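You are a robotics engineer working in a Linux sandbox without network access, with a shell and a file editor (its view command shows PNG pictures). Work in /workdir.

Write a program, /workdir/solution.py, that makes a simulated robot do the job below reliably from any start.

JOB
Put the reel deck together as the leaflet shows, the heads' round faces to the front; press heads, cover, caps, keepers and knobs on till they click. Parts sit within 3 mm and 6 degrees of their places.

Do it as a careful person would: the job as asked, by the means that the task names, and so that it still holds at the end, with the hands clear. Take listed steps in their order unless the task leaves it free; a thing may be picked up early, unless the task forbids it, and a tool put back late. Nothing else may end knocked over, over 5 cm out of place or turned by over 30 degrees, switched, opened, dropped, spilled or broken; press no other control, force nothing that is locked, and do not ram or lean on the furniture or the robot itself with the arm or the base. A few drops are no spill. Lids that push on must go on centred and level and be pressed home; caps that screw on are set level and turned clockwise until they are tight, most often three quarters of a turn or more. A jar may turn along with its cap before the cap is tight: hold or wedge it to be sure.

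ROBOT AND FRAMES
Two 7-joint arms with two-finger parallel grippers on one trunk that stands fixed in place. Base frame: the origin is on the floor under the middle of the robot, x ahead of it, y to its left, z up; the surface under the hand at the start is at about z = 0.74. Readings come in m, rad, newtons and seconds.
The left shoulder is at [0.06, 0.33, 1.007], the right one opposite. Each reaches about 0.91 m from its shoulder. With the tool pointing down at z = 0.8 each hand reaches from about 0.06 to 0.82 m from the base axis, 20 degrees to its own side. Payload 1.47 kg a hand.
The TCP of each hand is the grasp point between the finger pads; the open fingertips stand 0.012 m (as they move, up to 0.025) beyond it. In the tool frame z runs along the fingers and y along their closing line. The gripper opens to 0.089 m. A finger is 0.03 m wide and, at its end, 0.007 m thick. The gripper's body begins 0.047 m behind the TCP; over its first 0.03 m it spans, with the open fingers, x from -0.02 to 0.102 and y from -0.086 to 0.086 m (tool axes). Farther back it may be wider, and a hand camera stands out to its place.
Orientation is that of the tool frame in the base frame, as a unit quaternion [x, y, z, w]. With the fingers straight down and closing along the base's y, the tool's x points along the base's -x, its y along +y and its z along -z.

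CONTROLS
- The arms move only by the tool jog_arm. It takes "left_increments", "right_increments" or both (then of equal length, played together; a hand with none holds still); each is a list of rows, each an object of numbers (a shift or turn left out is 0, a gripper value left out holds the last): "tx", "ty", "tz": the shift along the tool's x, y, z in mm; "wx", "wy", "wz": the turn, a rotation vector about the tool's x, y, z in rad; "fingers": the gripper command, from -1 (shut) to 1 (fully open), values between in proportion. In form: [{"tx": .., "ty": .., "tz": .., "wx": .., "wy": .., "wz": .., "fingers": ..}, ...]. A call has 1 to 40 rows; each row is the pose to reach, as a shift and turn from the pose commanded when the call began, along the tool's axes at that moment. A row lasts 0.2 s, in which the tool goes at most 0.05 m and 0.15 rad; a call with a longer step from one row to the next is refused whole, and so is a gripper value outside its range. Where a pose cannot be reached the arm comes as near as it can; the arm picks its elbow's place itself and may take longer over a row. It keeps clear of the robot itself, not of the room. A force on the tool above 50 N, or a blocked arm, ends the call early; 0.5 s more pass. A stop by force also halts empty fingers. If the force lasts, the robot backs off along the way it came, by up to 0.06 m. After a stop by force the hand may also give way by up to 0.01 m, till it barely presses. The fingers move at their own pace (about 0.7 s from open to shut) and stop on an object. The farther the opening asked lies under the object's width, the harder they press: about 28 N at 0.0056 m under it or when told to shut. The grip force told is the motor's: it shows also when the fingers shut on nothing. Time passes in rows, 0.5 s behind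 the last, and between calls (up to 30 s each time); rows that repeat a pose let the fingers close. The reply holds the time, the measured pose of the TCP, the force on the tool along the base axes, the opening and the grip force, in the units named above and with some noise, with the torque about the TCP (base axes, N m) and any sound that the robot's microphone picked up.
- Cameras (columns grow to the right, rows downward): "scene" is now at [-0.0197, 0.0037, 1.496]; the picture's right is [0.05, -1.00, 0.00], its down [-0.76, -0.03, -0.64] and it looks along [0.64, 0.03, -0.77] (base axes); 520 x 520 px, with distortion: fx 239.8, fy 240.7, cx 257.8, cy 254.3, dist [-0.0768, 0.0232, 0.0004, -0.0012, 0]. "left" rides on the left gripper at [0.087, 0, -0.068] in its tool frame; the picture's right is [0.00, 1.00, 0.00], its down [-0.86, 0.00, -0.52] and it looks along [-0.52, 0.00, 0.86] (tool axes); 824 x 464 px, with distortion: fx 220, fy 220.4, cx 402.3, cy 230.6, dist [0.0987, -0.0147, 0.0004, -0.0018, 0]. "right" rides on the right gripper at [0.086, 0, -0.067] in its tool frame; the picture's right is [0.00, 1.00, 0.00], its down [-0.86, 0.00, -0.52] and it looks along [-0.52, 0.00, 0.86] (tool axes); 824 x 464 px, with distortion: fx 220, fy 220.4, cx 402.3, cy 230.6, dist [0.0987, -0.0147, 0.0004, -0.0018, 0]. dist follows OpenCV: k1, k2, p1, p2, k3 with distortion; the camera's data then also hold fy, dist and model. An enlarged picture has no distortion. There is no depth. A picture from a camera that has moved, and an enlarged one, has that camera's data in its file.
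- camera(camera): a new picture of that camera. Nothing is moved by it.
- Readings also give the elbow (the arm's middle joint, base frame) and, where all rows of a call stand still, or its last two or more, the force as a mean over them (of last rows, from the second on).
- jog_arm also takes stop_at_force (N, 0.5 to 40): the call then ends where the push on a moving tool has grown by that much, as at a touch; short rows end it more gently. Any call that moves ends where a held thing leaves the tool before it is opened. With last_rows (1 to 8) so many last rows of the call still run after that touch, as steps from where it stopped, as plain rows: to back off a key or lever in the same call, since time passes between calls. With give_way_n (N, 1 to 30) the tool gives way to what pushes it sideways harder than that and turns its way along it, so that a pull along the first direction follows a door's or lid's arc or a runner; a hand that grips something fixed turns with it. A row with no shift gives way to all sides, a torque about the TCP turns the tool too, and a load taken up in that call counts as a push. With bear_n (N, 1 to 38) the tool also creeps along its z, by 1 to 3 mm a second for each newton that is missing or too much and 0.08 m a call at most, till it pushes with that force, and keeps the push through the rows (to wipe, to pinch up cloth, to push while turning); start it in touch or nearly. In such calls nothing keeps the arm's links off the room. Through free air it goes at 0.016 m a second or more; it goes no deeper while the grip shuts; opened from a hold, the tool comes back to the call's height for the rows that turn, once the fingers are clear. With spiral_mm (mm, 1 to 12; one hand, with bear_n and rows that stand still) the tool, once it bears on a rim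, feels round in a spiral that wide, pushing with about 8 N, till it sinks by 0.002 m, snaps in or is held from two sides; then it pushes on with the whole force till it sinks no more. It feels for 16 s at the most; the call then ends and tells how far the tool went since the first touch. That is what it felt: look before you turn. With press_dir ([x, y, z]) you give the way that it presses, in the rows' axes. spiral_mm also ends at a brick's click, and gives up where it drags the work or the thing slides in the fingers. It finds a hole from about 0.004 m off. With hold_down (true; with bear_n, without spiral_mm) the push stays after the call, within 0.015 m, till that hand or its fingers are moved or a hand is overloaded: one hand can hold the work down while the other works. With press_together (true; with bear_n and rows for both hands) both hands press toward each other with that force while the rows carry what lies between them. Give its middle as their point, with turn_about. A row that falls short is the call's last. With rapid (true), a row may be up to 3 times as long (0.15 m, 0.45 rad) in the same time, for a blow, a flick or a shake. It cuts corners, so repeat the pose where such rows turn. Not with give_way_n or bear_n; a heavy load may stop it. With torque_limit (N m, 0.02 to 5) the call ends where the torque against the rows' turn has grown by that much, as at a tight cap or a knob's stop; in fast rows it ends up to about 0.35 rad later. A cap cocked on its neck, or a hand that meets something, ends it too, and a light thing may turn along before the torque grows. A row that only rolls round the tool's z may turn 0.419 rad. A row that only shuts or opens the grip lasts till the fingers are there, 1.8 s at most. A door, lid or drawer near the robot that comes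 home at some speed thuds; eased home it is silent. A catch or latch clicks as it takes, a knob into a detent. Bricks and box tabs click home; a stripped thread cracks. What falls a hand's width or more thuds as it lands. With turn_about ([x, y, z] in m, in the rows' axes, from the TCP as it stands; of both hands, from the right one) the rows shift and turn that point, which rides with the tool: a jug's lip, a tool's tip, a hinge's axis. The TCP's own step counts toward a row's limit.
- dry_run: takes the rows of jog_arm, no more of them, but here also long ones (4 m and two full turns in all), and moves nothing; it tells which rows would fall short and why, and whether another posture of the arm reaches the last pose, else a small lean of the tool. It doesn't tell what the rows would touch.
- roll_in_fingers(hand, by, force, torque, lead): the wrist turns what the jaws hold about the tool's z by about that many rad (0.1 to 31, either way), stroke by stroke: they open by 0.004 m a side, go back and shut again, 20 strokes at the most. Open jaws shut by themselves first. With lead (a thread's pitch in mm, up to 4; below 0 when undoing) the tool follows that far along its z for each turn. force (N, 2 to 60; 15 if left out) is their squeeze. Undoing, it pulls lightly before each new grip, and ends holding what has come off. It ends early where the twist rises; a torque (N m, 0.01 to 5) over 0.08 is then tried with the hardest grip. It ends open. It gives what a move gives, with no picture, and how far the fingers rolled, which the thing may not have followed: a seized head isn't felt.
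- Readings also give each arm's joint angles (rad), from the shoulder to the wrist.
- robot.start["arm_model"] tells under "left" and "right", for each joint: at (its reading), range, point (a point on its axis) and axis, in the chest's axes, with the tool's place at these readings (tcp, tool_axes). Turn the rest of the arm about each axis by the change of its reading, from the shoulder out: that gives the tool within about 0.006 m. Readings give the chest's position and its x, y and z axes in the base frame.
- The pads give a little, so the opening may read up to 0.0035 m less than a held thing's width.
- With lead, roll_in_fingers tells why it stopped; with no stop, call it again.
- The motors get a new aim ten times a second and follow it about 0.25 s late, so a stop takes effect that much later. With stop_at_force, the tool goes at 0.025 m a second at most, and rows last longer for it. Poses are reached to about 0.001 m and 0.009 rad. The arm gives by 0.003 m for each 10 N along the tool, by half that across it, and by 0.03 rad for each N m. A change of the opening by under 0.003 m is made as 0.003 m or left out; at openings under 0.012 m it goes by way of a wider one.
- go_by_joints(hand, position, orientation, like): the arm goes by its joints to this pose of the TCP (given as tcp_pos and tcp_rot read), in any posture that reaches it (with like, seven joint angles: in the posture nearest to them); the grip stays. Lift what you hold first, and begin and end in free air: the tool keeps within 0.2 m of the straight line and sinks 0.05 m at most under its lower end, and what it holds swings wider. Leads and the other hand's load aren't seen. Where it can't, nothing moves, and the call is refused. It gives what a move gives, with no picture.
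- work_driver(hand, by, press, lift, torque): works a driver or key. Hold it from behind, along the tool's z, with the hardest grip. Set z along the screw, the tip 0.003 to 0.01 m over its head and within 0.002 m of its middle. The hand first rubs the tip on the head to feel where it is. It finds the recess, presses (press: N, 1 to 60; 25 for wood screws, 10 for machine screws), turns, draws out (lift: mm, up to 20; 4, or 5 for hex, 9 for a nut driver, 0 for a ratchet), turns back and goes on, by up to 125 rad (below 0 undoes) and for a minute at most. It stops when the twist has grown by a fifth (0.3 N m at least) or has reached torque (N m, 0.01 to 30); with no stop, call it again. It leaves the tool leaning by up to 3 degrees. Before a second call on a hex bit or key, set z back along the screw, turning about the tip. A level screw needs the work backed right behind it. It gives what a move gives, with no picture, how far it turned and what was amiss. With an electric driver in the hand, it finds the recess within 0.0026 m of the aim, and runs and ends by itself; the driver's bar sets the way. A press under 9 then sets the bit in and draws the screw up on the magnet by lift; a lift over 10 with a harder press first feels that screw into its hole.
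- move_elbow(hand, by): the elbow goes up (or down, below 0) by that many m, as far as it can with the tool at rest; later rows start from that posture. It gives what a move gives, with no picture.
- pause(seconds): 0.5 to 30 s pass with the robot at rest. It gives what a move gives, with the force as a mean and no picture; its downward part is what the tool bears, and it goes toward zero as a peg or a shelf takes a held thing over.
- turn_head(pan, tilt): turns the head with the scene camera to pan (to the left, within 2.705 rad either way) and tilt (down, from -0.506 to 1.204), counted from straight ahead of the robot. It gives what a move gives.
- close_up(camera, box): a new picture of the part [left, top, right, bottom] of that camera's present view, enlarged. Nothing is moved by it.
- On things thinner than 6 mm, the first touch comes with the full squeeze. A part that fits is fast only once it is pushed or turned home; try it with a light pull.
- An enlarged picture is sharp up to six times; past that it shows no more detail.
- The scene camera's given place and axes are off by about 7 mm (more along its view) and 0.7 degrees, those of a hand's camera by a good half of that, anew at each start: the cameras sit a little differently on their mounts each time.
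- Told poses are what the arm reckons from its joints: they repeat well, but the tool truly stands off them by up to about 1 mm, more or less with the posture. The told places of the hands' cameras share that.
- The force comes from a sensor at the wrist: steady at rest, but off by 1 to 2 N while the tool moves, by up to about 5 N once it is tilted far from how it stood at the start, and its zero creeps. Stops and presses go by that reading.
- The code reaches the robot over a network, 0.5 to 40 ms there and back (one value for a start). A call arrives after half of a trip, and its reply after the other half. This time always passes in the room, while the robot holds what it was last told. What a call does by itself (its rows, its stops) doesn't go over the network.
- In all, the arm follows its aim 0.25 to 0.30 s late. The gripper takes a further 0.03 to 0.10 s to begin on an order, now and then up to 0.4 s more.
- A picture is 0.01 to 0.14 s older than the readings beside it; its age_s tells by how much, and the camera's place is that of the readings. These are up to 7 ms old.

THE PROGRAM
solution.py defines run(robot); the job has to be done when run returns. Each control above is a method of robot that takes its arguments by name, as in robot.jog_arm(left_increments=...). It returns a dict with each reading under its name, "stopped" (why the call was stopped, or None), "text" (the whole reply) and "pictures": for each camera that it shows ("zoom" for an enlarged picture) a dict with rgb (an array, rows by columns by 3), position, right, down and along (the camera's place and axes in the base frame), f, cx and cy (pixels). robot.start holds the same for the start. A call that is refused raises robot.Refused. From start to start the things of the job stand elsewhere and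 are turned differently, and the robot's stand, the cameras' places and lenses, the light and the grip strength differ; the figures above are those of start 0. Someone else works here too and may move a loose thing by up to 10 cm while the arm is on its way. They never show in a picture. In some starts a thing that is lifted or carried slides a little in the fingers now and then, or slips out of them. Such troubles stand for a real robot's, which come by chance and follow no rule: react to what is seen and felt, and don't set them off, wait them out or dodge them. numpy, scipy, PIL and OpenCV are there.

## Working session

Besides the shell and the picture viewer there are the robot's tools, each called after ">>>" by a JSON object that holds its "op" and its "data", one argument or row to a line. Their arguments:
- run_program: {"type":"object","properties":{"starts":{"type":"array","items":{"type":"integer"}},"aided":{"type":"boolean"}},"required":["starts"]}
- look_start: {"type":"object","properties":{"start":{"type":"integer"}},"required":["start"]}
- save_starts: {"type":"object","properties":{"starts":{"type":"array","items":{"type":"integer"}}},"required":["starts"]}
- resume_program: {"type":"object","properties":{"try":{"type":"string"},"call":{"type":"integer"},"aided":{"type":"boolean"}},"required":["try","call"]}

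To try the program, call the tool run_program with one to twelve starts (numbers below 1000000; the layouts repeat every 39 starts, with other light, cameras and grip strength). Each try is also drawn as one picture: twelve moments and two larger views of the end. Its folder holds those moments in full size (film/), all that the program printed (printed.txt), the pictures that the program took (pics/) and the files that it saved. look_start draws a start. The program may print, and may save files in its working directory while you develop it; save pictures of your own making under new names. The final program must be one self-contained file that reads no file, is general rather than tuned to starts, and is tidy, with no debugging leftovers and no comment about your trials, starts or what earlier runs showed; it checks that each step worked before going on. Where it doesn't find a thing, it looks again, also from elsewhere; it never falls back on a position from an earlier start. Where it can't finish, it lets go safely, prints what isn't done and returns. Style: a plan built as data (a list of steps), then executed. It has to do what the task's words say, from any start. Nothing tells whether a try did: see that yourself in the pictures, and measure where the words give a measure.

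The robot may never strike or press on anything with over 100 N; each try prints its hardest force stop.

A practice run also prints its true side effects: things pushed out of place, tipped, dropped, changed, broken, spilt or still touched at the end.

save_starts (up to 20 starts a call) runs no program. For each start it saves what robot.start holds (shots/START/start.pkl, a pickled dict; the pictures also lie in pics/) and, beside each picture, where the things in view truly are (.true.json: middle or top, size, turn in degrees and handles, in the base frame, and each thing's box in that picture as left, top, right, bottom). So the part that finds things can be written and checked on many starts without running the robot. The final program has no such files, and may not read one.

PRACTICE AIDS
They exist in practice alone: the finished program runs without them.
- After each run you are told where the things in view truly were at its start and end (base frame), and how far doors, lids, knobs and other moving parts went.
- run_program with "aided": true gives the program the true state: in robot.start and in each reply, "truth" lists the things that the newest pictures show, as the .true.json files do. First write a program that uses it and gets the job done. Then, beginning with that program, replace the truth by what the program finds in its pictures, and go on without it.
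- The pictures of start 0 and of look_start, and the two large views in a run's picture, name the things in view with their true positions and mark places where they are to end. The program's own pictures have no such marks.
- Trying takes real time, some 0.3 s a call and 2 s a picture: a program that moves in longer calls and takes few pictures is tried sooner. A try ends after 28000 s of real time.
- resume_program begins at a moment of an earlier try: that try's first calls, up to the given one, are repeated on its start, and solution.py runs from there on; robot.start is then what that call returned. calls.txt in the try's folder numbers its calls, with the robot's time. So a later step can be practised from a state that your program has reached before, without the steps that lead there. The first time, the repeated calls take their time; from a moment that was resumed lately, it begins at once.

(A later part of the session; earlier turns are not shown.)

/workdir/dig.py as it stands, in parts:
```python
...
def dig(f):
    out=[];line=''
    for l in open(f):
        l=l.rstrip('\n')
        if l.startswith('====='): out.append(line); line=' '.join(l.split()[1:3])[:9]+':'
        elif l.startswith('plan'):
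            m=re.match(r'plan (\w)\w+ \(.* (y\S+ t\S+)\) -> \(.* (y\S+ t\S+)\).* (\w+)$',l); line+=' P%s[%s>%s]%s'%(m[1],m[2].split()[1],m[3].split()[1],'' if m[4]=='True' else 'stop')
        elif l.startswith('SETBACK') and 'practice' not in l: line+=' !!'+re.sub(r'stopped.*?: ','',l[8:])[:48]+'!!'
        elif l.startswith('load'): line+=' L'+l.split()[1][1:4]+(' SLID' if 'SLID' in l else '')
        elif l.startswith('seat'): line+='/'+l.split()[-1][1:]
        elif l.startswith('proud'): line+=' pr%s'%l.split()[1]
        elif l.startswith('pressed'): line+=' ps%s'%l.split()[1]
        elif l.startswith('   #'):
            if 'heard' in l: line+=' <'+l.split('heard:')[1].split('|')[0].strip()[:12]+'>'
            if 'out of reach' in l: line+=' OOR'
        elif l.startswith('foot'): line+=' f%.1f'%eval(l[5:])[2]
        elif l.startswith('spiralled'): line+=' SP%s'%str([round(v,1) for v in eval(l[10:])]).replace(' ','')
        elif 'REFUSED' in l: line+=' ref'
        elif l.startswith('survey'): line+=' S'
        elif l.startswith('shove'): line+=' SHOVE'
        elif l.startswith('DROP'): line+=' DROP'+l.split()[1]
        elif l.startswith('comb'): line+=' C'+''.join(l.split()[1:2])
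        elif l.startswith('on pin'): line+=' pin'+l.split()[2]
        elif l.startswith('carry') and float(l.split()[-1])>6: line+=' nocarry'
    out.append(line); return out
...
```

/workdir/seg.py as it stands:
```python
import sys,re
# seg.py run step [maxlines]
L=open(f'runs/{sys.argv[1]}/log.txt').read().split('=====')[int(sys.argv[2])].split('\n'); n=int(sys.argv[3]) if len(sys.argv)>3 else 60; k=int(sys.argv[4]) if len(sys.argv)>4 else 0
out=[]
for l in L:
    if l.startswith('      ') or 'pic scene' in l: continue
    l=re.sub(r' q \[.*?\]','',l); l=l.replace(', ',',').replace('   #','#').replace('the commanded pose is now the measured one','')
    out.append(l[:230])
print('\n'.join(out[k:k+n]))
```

>>> {"op": "run_program", "data": {
  "starts": [40,43,59,62],
  "aided": true
}}

```text
start 40: the program ran to its end; ended at 1244 s after 423 calls; force stops 0; side effects: none; picture: runs/022_start40/film.png
truly, at the start (base frame, m): reel deck middle [0.609, 0.109, 0.792], turned -95.0 degrees; reel platter middle [0.813, 0.348, 0.746], turned 160.0 degrees; full reel middle [0.65, 0.465, 0.76], turned -90.0 degrees; guide roller middle [0.55, 0.537, 0.756], turned -166.0 degrees; reel platter middle [0.693, -0.111, 0.755], turned -45.0 degrees; empty reel middle [0.65, -0.265, 0.76], turned -90.0 degrees; guide roller middle [0.46, 0.516, 0.756], turned 96.0 degrees; pinch roller middle [0.581, 0.369, 0.756], turned -133.0 degrees; reel keeper middle [0.495, 0.445, 0.758], turned -159.0 degrees; black knob middle [0.505, 0.557, 0.754], turned -27.0 degrees; reel keeper middle [0.412, -0.173, 0.758], turned 28.0 degrees; black knob middle [0.548, 0.481, 0.758], turned -145.0 degrees; roller cap middle [0.502, 0.325, 0.755], turned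 -145.0 degrees; roller cap middle [0.539, 0.431, 0.755], turned 171.0 degrees; roller cap middle [0.44, 0.324, 0.755], turned 66.0 degrees; erase head middle [0.53, -0.245, 0.765], turned -90.0 degrees
truly, at the end (base frame, m): reel deck middle [0.609, 0.109, 0.792], turned -95.0 degrees; reel platter middle [0.813, 0.348, 0.746], turned 160.0 degrees; full reel middle [0.65, 0.465, 0.76], turned -90.0 degrees; guide roller middle [0.55, 0.537, 0.756], turned -166.0 degrees; reel platter middle [0.693, -0.111, 0.755], turned -45.0 degrees; empty reel middle [0.65, -0.265, 0.76], turned -90.0 degrees; guide roller middle [0.46, 0.516, 0.756], turned 96.0 degrees; pinch roller middle [0.581, 0.369, 0.756], turned -133.0 degrees; reel keeper middle [0.495, 0.445, 0.758], turned -159.0 degrees; black knob middle [0.505, 0.557, 0.754], turned -27.0 degrees; reel keeper middle [0.412, -0.173, 0.758], turned 28.0 degrees; black knob middle [0.548, 0.481, 0.758], turned -145.0 degrees; roller cap middle [0.502, 0.325, 0.755], turned -145.0 degrees; roller cap middle [0.539, 0.431, 0.755], turned 171.0 degrees; roller cap middle [0.44, 0.324, 0.755], turned 66.0 degrees; erase head middle [0.554, 0.15, 0.81], turned -94.0 degrees
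Stopped: there is no way to take the play head to its place. Not mounted: play head, head cover, pinch roller, guide roller, guide roller, roller cap, roller cap, roller cap, reel platter, reel platter, full reel, empty reel, reel keeper, reel keeper, black knob, black knob.

start 43: the program ran to its end; ended at 1924 s after 1152 calls; force stops 0; side effects: td cap2 on the floor; picture: runs/022_start43/film.png
truly, at the start (base frame, m): reel deck middle [0.617, 0.106, 0.792], turned -96.0 degrees; reel platter middle [0.837, 0.374, 0.746], turned -145.0 degrees; full reel middle [0.7, 0.465, 0.76], turned -90.0 degrees; guide roller middle [0.571, 0.503, 0.756], turned -64.0 degrees; reel platter middle [0.735, -0.129, 0.755], turned -88.0 degrees; empty reel middle [0.705, -0.265, 0.76], turned -88.0 degrees; guide roller middle [0.541, 0.385, 0.756], turned -34.0 degrees; pinch roller middle [0.487, 0.302, 0.756], turned 166.0 degrees; reel keeper middle [0.618, 0.329, 0.758], turned 57.0 degrees; black knob middle [0.587, 0.381, 0.758], turned 52.0 degrees; reel keeper middle [0.475, -0.135, 0.758], turned -156.0 degrees; black knob middle [0.489, 0.481, 0.758], turned 92.0 degrees; roller cap middle [0.499, 0.436, 0.755], turned -69.0 degrees; roller cap middle [0.598, 0.434, 0.755], turned -2.0 degrees; roller cap middle [0.529, 0.577, 0.746], turned 125.0 degrees; erase head middle [0.586, -0.288, 0.758], turned -79.0 degrees
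truly, at the end (base frame, m): reel deck middle [0.617, 0.106, 0.792], turned -96.0 degrees; reel platter middle [0.837, 0.374, 0.746], turned -145.0 degrees; full reel middle [0.7, 0.465, 0.76], turned -90.0 degrees; guide roller middle [0.559, -0.012, 0.814], turned -151.0 degrees; reel platter middle [0.735, -0.129, 0.755], turned -88.0 degrees; empty reel middle [0.705, -0.265, 0.76], turned -88.0 degrees; guide roller middle [0.585, 0.234, 0.814], turned 16.0 degrees; pinch roller middle [0.525, 0.027, 0.814], turned 25.0 degrees; reel keeper middle [0.618, 0.329, 0.758], turned 57.0 degrees; black knob middle [0.587, 0.381, 0.758], turned 52.0 degrees; reel keeper middle [0.475, -0.135, 0.758], turned -156.0 degrees; black knob middle [0.489, 0.481, 0.758], turned 92.0 degrees; roller cap middle [0.585, 0.234, 0.828], turned 50.0 degrees; roller cap middle [0.525, 0.027, 0.828], turned -102.0 degrees; roller cap middle [0.176, 1.028, 0.007], turned 97.0 degrees; erase head middle [0.563, 0.148, 0.81], turned -96.0 degrees
Stopped: there is no way to take the roller cap to its place. Not mounted: roller cap, reel platter, reel platter, full reel, empty reel, reel keeper, reel keeper, black knob, black knob.

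start 59: the program ran to its end; ended at 2486 s after 1076 calls; force stops 0; side effects: none; picture: runs/022_start59/film.png
truly, at the start (base frame, m): reel deck middle [0.655, -0.004, 0.792], turned -87.0 degrees; reel platter middle [0.749, 0.224, 0.755], turned 15.0 degrees; full reel middle [0.691, 0.365, 0.76], turned -90.0 degrees; guide roller middle [0.6, 0.376, 0.756], turned 14.0 degrees; reel platter middle [0.735, -0.23, 0.755], turned -90.0 degrees; empty reel middle [0.7, -0.365, 0.76], turned -90.0 degrees; guide roller middle [0.596, 0.311, 0.756], turned -41.0 degrees; pinch roller middle [0.492, 0.197, 0.756], turned -8.0 degrees; reel keeper middle [0.644, 0.261, 0.758], turned 130.0 degrees; black knob middle [0.502, 0.341, 0.758], turned -31.0 degrees; reel keeper middle [0.64, -0.458, 0.753], turned -96.0 degrees; black knob middle [0.557, 0.39, 0.758], turned 73.0 degrees; roller cap middle [0.525, 0.277, 0.755], turned -107.0 degrees; roller cap middle [0.569, 0.445, 0.755], turned -123.0 degrees; roller cap middle [0.668, 0.48, 0.746], turned -100.0 degrees; erase head middle [0.595, -0.37, 0.758], turned 141.0 degrees
truly, at the end (base frame, m): reel deck middle [0.655, -0.004, 0.792], turned -87.0 degrees; reel platter middle [0.749, 0.224, 0.755], turned 15.0 degrees; full reel middle [0.691, 0.365, 0.76], turned -90.0 degrees; guide roller middle [0.6, 0.376, 0.756], turned 14.0 degrees; reel platter middle [0.735, -0.23, 0.755], turned -90.0 degrees; empty reel middle [0.7, -0.365, 0.76], turned -90.0 degrees; guide roller middle [0.596, 0.311, 0.756], turned -41.0 degrees; pinch roller middle [0.492, 0.197, 0.756], turned -8.0 degrees; reel keeper middle [0.644, 0.261, 0.758], turned 130.0 degrees; black knob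 middle [0.502, 0.341, 0.758], turned -31.0 degrees; reel keeper middle [0.64, -0.458, 0.753], turned -96.0 degrees; black knob middle [0.557, 0.39, 0.758], turned 73.0 degrees; roller cap middle [0.525, 0.277, 0.755], turned -107.0 degrees; roller cap middle [0.569, 0.445, 0.755], turned -123.0 degrees; roller cap middle [0.668, 0.48, 0.746], turned -100.0 degrees; erase head middle [0.595, 0.034, 0.814], turned -87.0 degrees
Stopped: no erase head is to be seen. Not mounted: erase head, record head, play head, head cover, pinch roller, guide roller, guide roller, roller cap, roller cap, roller cap, reel platter, reel platter, full reel, empty reel, reel keeper, reel keeper, black knob, black knob.

start 62: the program ran to its end; ended at 2138 s after 907 calls; force stops 0; side effects: none; picture: runs/022_start62/film.png
truly, at the start (base frame, m): reel deck middle [0.652, -0.098, 0.792], turned 101.0 degrees; reel platter middle [0.818, 0.21, 0.746], turned -111.0 degrees; full reel middle [0.7, 0.265, 0.76], turned -90.0 degrees; guide roller middle [0.644, 0.137, 0.756], turned -18.0 degrees; reel platter middle [0.735, -0.33, 0.755], turned -90.0 degrees; empty reel middle [0.7, -0.465, 0.76], turned -90.0 degrees; guide roller middle [0.57, 0.141, 0.756], turned 85.0 degrees; pinch roller middle [0.53, 0.127, 0.756], turned -4.0 degrees; reel keeper middle [0.543, 0.321, 0.758], turned -106.0 degrees; black knob middle [0.599, 0.318, 0.758], turned 37.0 degrees; reel keeper middle [0.513, -0.325, 0.758], turned -85.0 degrees; black knob middle [0.495, 0.336, 0.758], turned 31.0 degrees; roller cap middle [0.545, 0.264, 0.755], turned 121.0 degrees; roller cap middle [0.644, 0.098, 0.755], turned -40.0 degrees; roller cap middle [0.659, 0.178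, 0.755], turned 176.0 degrees; erase head middle [0.58, -0.47, 0.758], turned 55.0 degrees
truly, at the end (base frame, m): reel deck middle [0.652, -0.098, 0.792], turned 101.0 degrees; reel platter middle [0.818, 0.21, 0.746], turned -111.0 degrees; full reel middle [0.7, 0.265, 0.76], turned -90.0 degrees; guide roller middle [0.644, 0.137, 0.756], turned -18.0 degrees; reel platter middle [0.735, -0.33, 0.755], turned -90.0 degrees; empty reel middle [0.7, -0.465, 0.76], turned -90.0 degrees; guide roller middle [0.57, 0.141, 0.756], turned 85.0 degrees; pinch roller middle [0.53, 0.127, 0.756], turned -4.0 degrees; reel keeper middle [0.543, 0.321, 0.758], turned -106.0 degrees; black knob middle [0.599, 0.318, 0.758], turned 37.0 degrees; reel keeper middle [0.513, -0.325, 0.758], turned -85.0 degrees; black knob middle [0.495, 0.336, 0.758], turned 31.0 degrees; roller cap middle [0.545, 0.264, 0.755], turned 121.0 degrees; roller cap middle [0.644, 0.098, 0.755], turned -40.0 degrees; roller cap middle [0.659, 0.178, 0.755], turned 176.0 degrees; erase head middle [0.716, -0.123, 0.81], turned 100.0 degrees
Stopped: no record head is to be seen. Not mounted: record head, play head, head cover, pinch roller, guide roller, guide roller, roller cap, roller cap, roller cap, reel platter, reel platter, full reel, empty reel, reel keeper, reel keeper, black knob, black knob.
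```

```bash
cd /workdir; sed -i "s/        elif l.startswith('DROP')/        elif l.startswith('shove'): line+=' SHOVE'\n        elif l.startswith('DROP')/" dig.py; python dig.py runs/022_start40 runs/022_start43 runs/022_start59 runs/022_start62 | sed 's/there is no way to take the/NOWAY/g' | cut -c1-900; grep -h rss runs/022*/log.txt | sort -k2 -n | tail -1
```

```text
## runs/022_start40
 S
erase hea: Pr[t0>t0] L.71/.77 f7.1 <snap> SP[0.9,0.2,0.6]
record he: Pr[t0>t0] DROP4 S pin0.00 Pr[t-2>t0]stop Pr[t56>t-29]stop Pr[t0>t0] L.57/.73 f7.6 <snap> SP[0.3,1.5,0.2]
play head: Pr[t0>t0] DROP11 S pin0.02 C0.54 !!NOWAY play head to its pla!! S !!NOWAY play head to its pla!! S !!NOWAY play head to its pla!! S !!NOWAY play head to its pla!! S !!NOWAY play head to its pla!! S !!NOWAY play head to its pla!! S !!NOWAY play head to its pla!! S !!NOWAY play head to its pla!! S !!NOWAY play head to its pla!! S !!NOWAY play head to its pla!! S !!NOWAY play head to its pla!!
## runs/022_start43
 S
erase hea: Pr[t49>t-39]stop DROP16 S Pr[t0>t0]stop Pr[t-30>t59]stop Pr[t0>t0] L.72/.66 f7.7 <snap> SP[1.9,1.0,0.3]
record he: Pr[t0>t0] L.62/.73 f9.2 <snap> SP[0.7,-1.6,1.1]
play head: Pr[t0>t0] L.68/.64 f7.4 <snap> SP[-0.8,-0.8,0.1]
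head cove: Pr[t0>t0] Pr[t0>t0] DROP12 S pin0.03 SHOVE !!NOWAY head cover to its pl!! S Pr[t-44>t-20]stop Pr[t0>t0] L.86/.59 f8.9 SP[0.4,-0.2,-1.7] ps-1.88 <snap> pr-2.07
pinch rol: Pl[t0>t0] DROP24 S pin0.21 Pl[t0>t0] L.72/.53 f-0.3
guide rol: Pl[t0>t0] DROP2 S pin0.27 Pl[t0>t0] L.62/.54 f-0.0
guide rol: Pl[t0>t0] DROP15 S pin0.27 !!the guide roller is not where it was seen!! S !!the guide roller is not where it was seen!! S !!the guide roller is not where it was seen!! S C0.64 Pl[t-10>t-10] L.56/.56 f-0.2
roller ca: Pl[t0>t0] Pl[t0>t0] DROP10 S pin0.51 Pl[t0>t0] !!the fingers met something on their way to the ro!! S !!NOWAY roller cap to its pl!! S Pl[t0>t0] L.58/.40 f0.9 <snap> ps-0.50
roller ca: Pl[t0>t0] L.77/.52 f0.8 <snap> ps-0.79
roller ca: Pl[t59>t-9]stop DROP1 <thud> S !!the roller cap is not where it was seen!! S !!the roller cap is not where it was seen!! S !!NOWAY roller cap to its pl!! S !!NOWAY roller cap to its pl!! S !!the roller cap is not where it was seen!! S C0.59 SHOVE !!NOWAY roller cap to its pl!! S C0.60 Pr[t0>t0]stop !!the roller cap is not properly between the finge!! S C0.59 !!NOWAY roller cap to its pl!! S C0.58 !!NOWAY roller cap to its pl!! S SHOVE !!NOWAY roller cap to its pl!! S !!NOWAY roller cap to its pl!!
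## runs/022_start59
 S
erase hea: Pr[t-28>t59]stop Pr[t0>t0] L.45 SLID/.65 f17.3 SP[-0.3,3.3,17.2] ps16.94 pr8.53 pr8.53 pr8.23 !!the erase head does not go home!! S pin0.45 !!the erase head is not where it was seen!! S C0.61 C0.58 !!no erase head is to be seen!! S C0.46 C0.54 !!no erase head is to be seen!! S C0.41 C0.48 !!no erase head is to be seen!! S C0.49 C !!no erase head is to be seen!! S C C0.42 !!no erase head is to be seen!! S C C0.56 !!no erase head is to be seen!! S C0.40 C0.41 !!no erase head is to be seen!! S C C !!no erase head is to be seen!! S C C !!no erase head is to be seen!! S ref C C0.39 !!no erase head is to be seen!!
## runs/022_start62
 S
erase hea: Pr[t-29>t59]stop DROP5 S Pr[t-29>t59]stop Pr[t0>t0] L.40 SLID/.67 f5.1 <snap> ps-2.39
record he: Pr[t0>t0] DROP8 S pin0.00 ref C0.46 C0.48 !!no record head is to be seen!! S C C !!no record head is to be seen!! S C C !!no record head is to be seen!! S C C !!no record head is to be seen!! S C C !!no record head is to be seen!! S C C !!no record head is to be seen!! S C C !!no record head is to be seen!! S C C !!no record head is to be seen!! S C C !!no record head is to be seen!! S C C !!no record head is to be seen!! S C C !!no record head is to be seen!!
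rss 478
```

```bash
cd /workdir; python seg.py 022_start59 1 110 28 | cut -c1-200 | grep -v "pic \|go_ " | head -70; python pp.py 022_start59 1 hover,load,"on pin",guesses 0.45 0,1,2,3,4,5,6,7
```

```text
#64 139.6 jog r  [455.9,-15.9,843.8] F [0.2,-0.4,-0.1] w26.4 
#66 142.8 jog r  [428.7,-11.6,854.2] F [0.2,-0.4,0.0] w26.4 
guesses 0.93/1 0.93/1 0.84/0 0.81/0 0.79/1 0.77/0
study 0.93 1.85 [480.83,-0.19,752.3] [0.29,1.39,-2.06] [0.93,0.0,0.05] TRUE[-0.8,-0.8,1.7] t0
plan right (480,0,775 y-59 t0) -> (596,29,831 y92 t0) hold [-0.0,0.0,35.49] lift 0.00 True
#68 146.0 jog r  [428.6,-11.7,854.2] F [0.0,-0.3,0.0] w26.4 
#70 148.7 jog r  [480.5,-0.5,811.3] F [0.0,-0.1,0.0] w26.4 
#71 149.4 jog r  [480.5,-0.5,811.4] F [0.0,-0.3,-0.1] w26.4 
hover 0.48 0.55 [0.04,-0.5,0.43] [-0.0,0.0,-0.06]
#73 150.6 jog r  [481.4,-0.7,796.4] F [0.0,-0.3,-0.1] w26.4 
#74 152.8 jog r stop_a=5 [480.7,-0.9,775.7] F [0.0,-0.4,0.1] w26.4 
at grasp [-0.17,-0.21,-0.22]
#75 153.7 jog r  [480.7,-0.9,775.7] F [0.1,-0.3,0.0] w17.9 
#76 154.7 jog r  [480.7,-1.2,796.2] F [-0.3,-0.4,-0.3] w17.9 
carry 25 [816.0,816.0,816.0,816.0,816.0,816.0,837.0,839.0,841.0,849.0,849.0,849.0,849.0,849.0,849.0,849.0,850.0,850.0,858.0,858.0,858.0,869.0,869.0,869.0,869.0] 0.01
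#77 158.1 jog r  [538.8,14.0,849.3] F [-0.1,-0.3,-0.4] w17.9 
#78 161.2 jog r  [597.0,29.1,858.6] F [0.1,-0.1,-0.2] w17.9 
#79 162.0 jog r  [596.6,29.1,858.1] F [0.0,-0.2,-0.3] w17.9 
load 0.45[0.1,0.4,-0.0]0 0.50[-0.0,0.0,-2.3]0 0.47[-0.0,-0.0,-0.5]-5 0.42[0.2,-0.1,1.5]-11 SLID
held [0.03,-0.0,35.27,-127.38,-127.11,0.39] TRUE[0.7,-8.1,-9.2] t0
edges 257
seat [-0.06,-0.09,0.0] [-0.06,-0.07,0.03,-0.02,-0.14,-0.04] 0.65
#81 163.2 jog r  [596.5,29.0,858.2] F [-0.1,-0.3,-0.3] w17.9 
#82 164.9 jog r stop_a=4 [596.8,29.6,850.6] F [0.1,-0.1,0.3] w17.9 stopped in row 6 (right hand): the force on the tool changed by as much as was asked; the commanded pose now lies on the row's lin
foot [0.26,0.5,17.34]
#83 182.0 jog r bear_n=18 spiral=2.5 [596.2,32.4,850.5] F [-2.0,-0.9,7.4] w17.9 the right tool went since the first touch: [-0.0009,0.0028,0.0]
spiralled [-0.34,3.3,17.24]
#84 183.3 jog r stop_a=4 [597.4,33.2,850.5] F [0.0,0.0,2.5] w17.9 stopped in row 4 (right hand): the force on the tool changed by as much as was asked; the commanded pose now lies on the row's lin
#85 184.1 jog r  [596.8,33.0,850.5] F [0.9,0.2,2.3] w17.9 
#86 185.7 jog r stop_a=4 [595.4,33.1,850.6] F [-1.1,-0.4,3.2] w17.9 stopped in row 5 (right hand): the force on the tool changed by as much as was asked; the commanded pose now lies on the row's lin
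#87 186.5 jog r  [596.0,33.1,850.5] F [-2.0,-0.4,7.0] w17.9 
caught
#88 188.0 jog r bear_n=20 give_w=4 [596.4,33.9,850.2] F [-4.1,-2.5,19.7] w17.9 
pressed 16.94 0
#89 189.6 jog r  [597.1,33.7,850.3] F [0.0,-0.3,-0.1] w36.0 
#90 191.0 jog r  [594.5,31.8,875.2] F [-0.1,-0.4,-0.4] w36.0 
#91 192.3 jog r  [594.5,31.9,883.9] F [-0.1,-0.3,-0.2] w0.0 
#92 193.2 jog r  [596.8,28.7,861.4] F [0.0,-0.1,-0.1] w0.0 
#93 195.2 jog r stop_a=4 [596.9,28.7,856.0] F [-0.1,-0.5,0.3] w0.0 stopped in row 7 (right hand): the force on the tool changed by as much as was asked; the commanded pose now lies on the row's lin
#94 196.8 jog r bear_n=35 [598.2,35.2,856.5] F [-10.3,-4.1,32.4] w0.0 
#95 197.7 jog r  [597.5,29.5,865.5] F [0.0,-0.4,-0.3] w0.0 
proud 8.53 0
#96 198.5 jog r  [597.4,29.7,873.7] F [0.1,-0.4,-0.5] w0.0 
#97 199.4 jog r  [596.7,28.9,862.0] F [-0.1,-0.2,-0.2] w0.0 
#98 200.4 jog r  [596.7,30.1,860.8] F [0.1,-0.2,-0.2] w0.0 
#99 202.4 jog r stop_a=4 [597.2,30.0,855.8] F [-0.2,-0.4,0.3] w0.0 stopped in row 7 (right hand): the force on the tool changed by as much as was asked; the commanded pose now lies on the row's lin
#100 203.9 jog r bear_n=35 [597.6,35.6,856.5] F [-9.9,-3.9,32.9] w0.0 
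#101 205.5 jog r  [597.1,31.4,867.4] F [0.0,-0.3,-0.3] w0.0 
proud 8.53 0
#102 206.2 jog r  [596.7,31.2,875.3] F [0.0,-0.3,-0.1] w0.0 
#103 208.0 jog r  [597.2,28.5,860.3] F [0.3,-0.3,0.1] w0.0 
#104 208.9 jog r  [596.6,29.4,860.6] F [0.1,-0.2,-0.3] w0.0 
#105 211.0 jog r stop_a=4 [596.6,29.3,855.8] F [-0.2,-0.3,0.6] w0.0 stopped in row 8 (right hand): the force on the tool changed by as much as was asked; the commanded pose now lies on the row's lin
#106 212.6 jog r bear_n=35 [598.9,32.1,856.2] F [-9.1,-6.7,33.6] w0.0 
#107 214.1 jog r  [596.7,29.9,867.5] F [0.0,-0.4,-0.2] w0.0 
proud 8.23 0
SETBACK the erase head does not go home
#108 216.1 jog r  [596.2,29.7,880.6] F [0.0,-0.3,-0.1] w0.0 
#122 227.5 jog r  [643.3,-11.0,963.4] F [0.1,-0.3,-0.2] w0.0 
#125 230.1 jog r  [571.4,71.3,927.8] F [0.2,-0.3,-0.1] w0.0 
#128 233.6 jog r  [590.9,-14.2,954.9] F [0.1,-0.2,-0.3] w0.0 
#131 237.1 jog r  [637.6,-26.4,961.6] F [0.2,-0.3,-0.3] w0.0 
#134 240.2 jog r  [634.0,-5.7,962.9] F [0.1,-0.3,-0.2] w0.0 
cal right [-0.0,0.0,-0.0,-0.0,-0.0,-0.0,-1.3,-0.45,-0.0,-0.0,0.0,-0.01] [0.46,0.42,0.49,0.44,0.4] 0.19
deck [655.06,-4.02,795.0,-0.0,0.0,2.56]
survey [655.06,-4.02,795.0,-0.0,0.0,2.56] 
#136 271.8 jog r  [631.6,-10.6,884.6] F [0.0,-0.2,-0.3] w0.0 
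#137 272.6 jog r  [631.5,-10.6,882.6] F [0.0,-0.2,-0.2] w0.0 
on pin 0.45 0.19 [-0.0,0.02,3.99]
#140 277.1 jog l  [299.7,549.9,1049.9] F [0.1,0.0,0.3] w25.6 
0 057_zoom.png; 1 065_zoom.png; 2 081_zoom.png; 3 087_zoom.png; 4 096_zoom.png; 5 161_zoom.png; 6 166_zoom.png; 7 186_zoom.png; 
```

View /workdir/v/a.png

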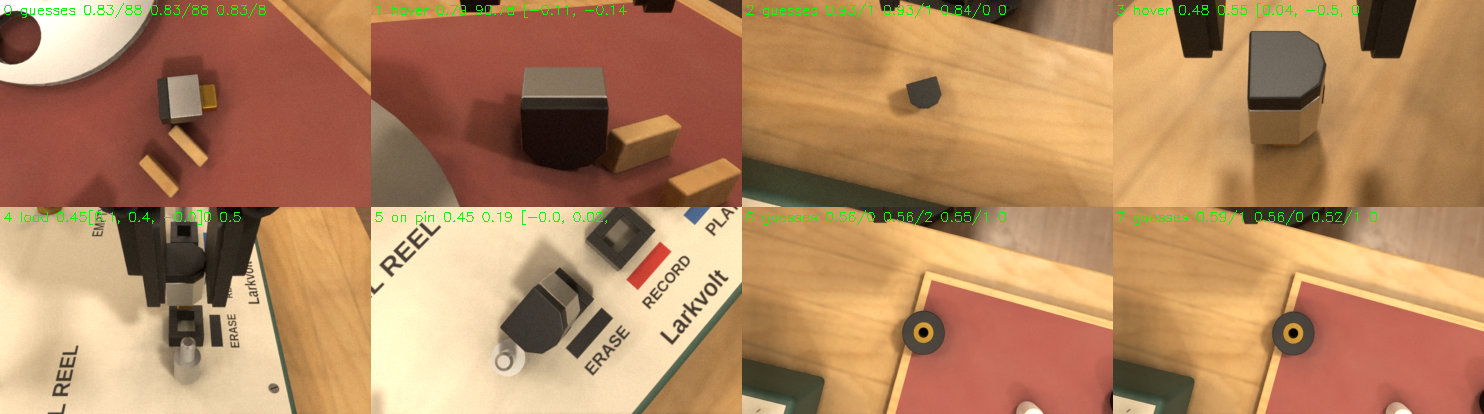

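```bash
cd /workdir && wc -l src/*.py && ls runs | tail -30
```

```text
    89 src/00_head.py
   108 src/10_shapes.py
   196 src/20_fit.py
    91 src/30_parts.py
   265 src/40_arm.py
   456 src/50_bench.py
   235 src/60_plan.py
   559 src/70_work.py
  1999 total
015_start20
015_start22
015_start23
015_start4
015_start9
016_start1
016_start4
017_start2
017_start23
017_start4
017_start9
018_start12
018_start13
018_start2
018_start23
019_start1
019_start13
019_start15
019_start20
020_start40
020_start46
020_start53
021_start41
021_start48
021_start53
021_start62
022_start40
022_start43
022_start59
022_start62
```

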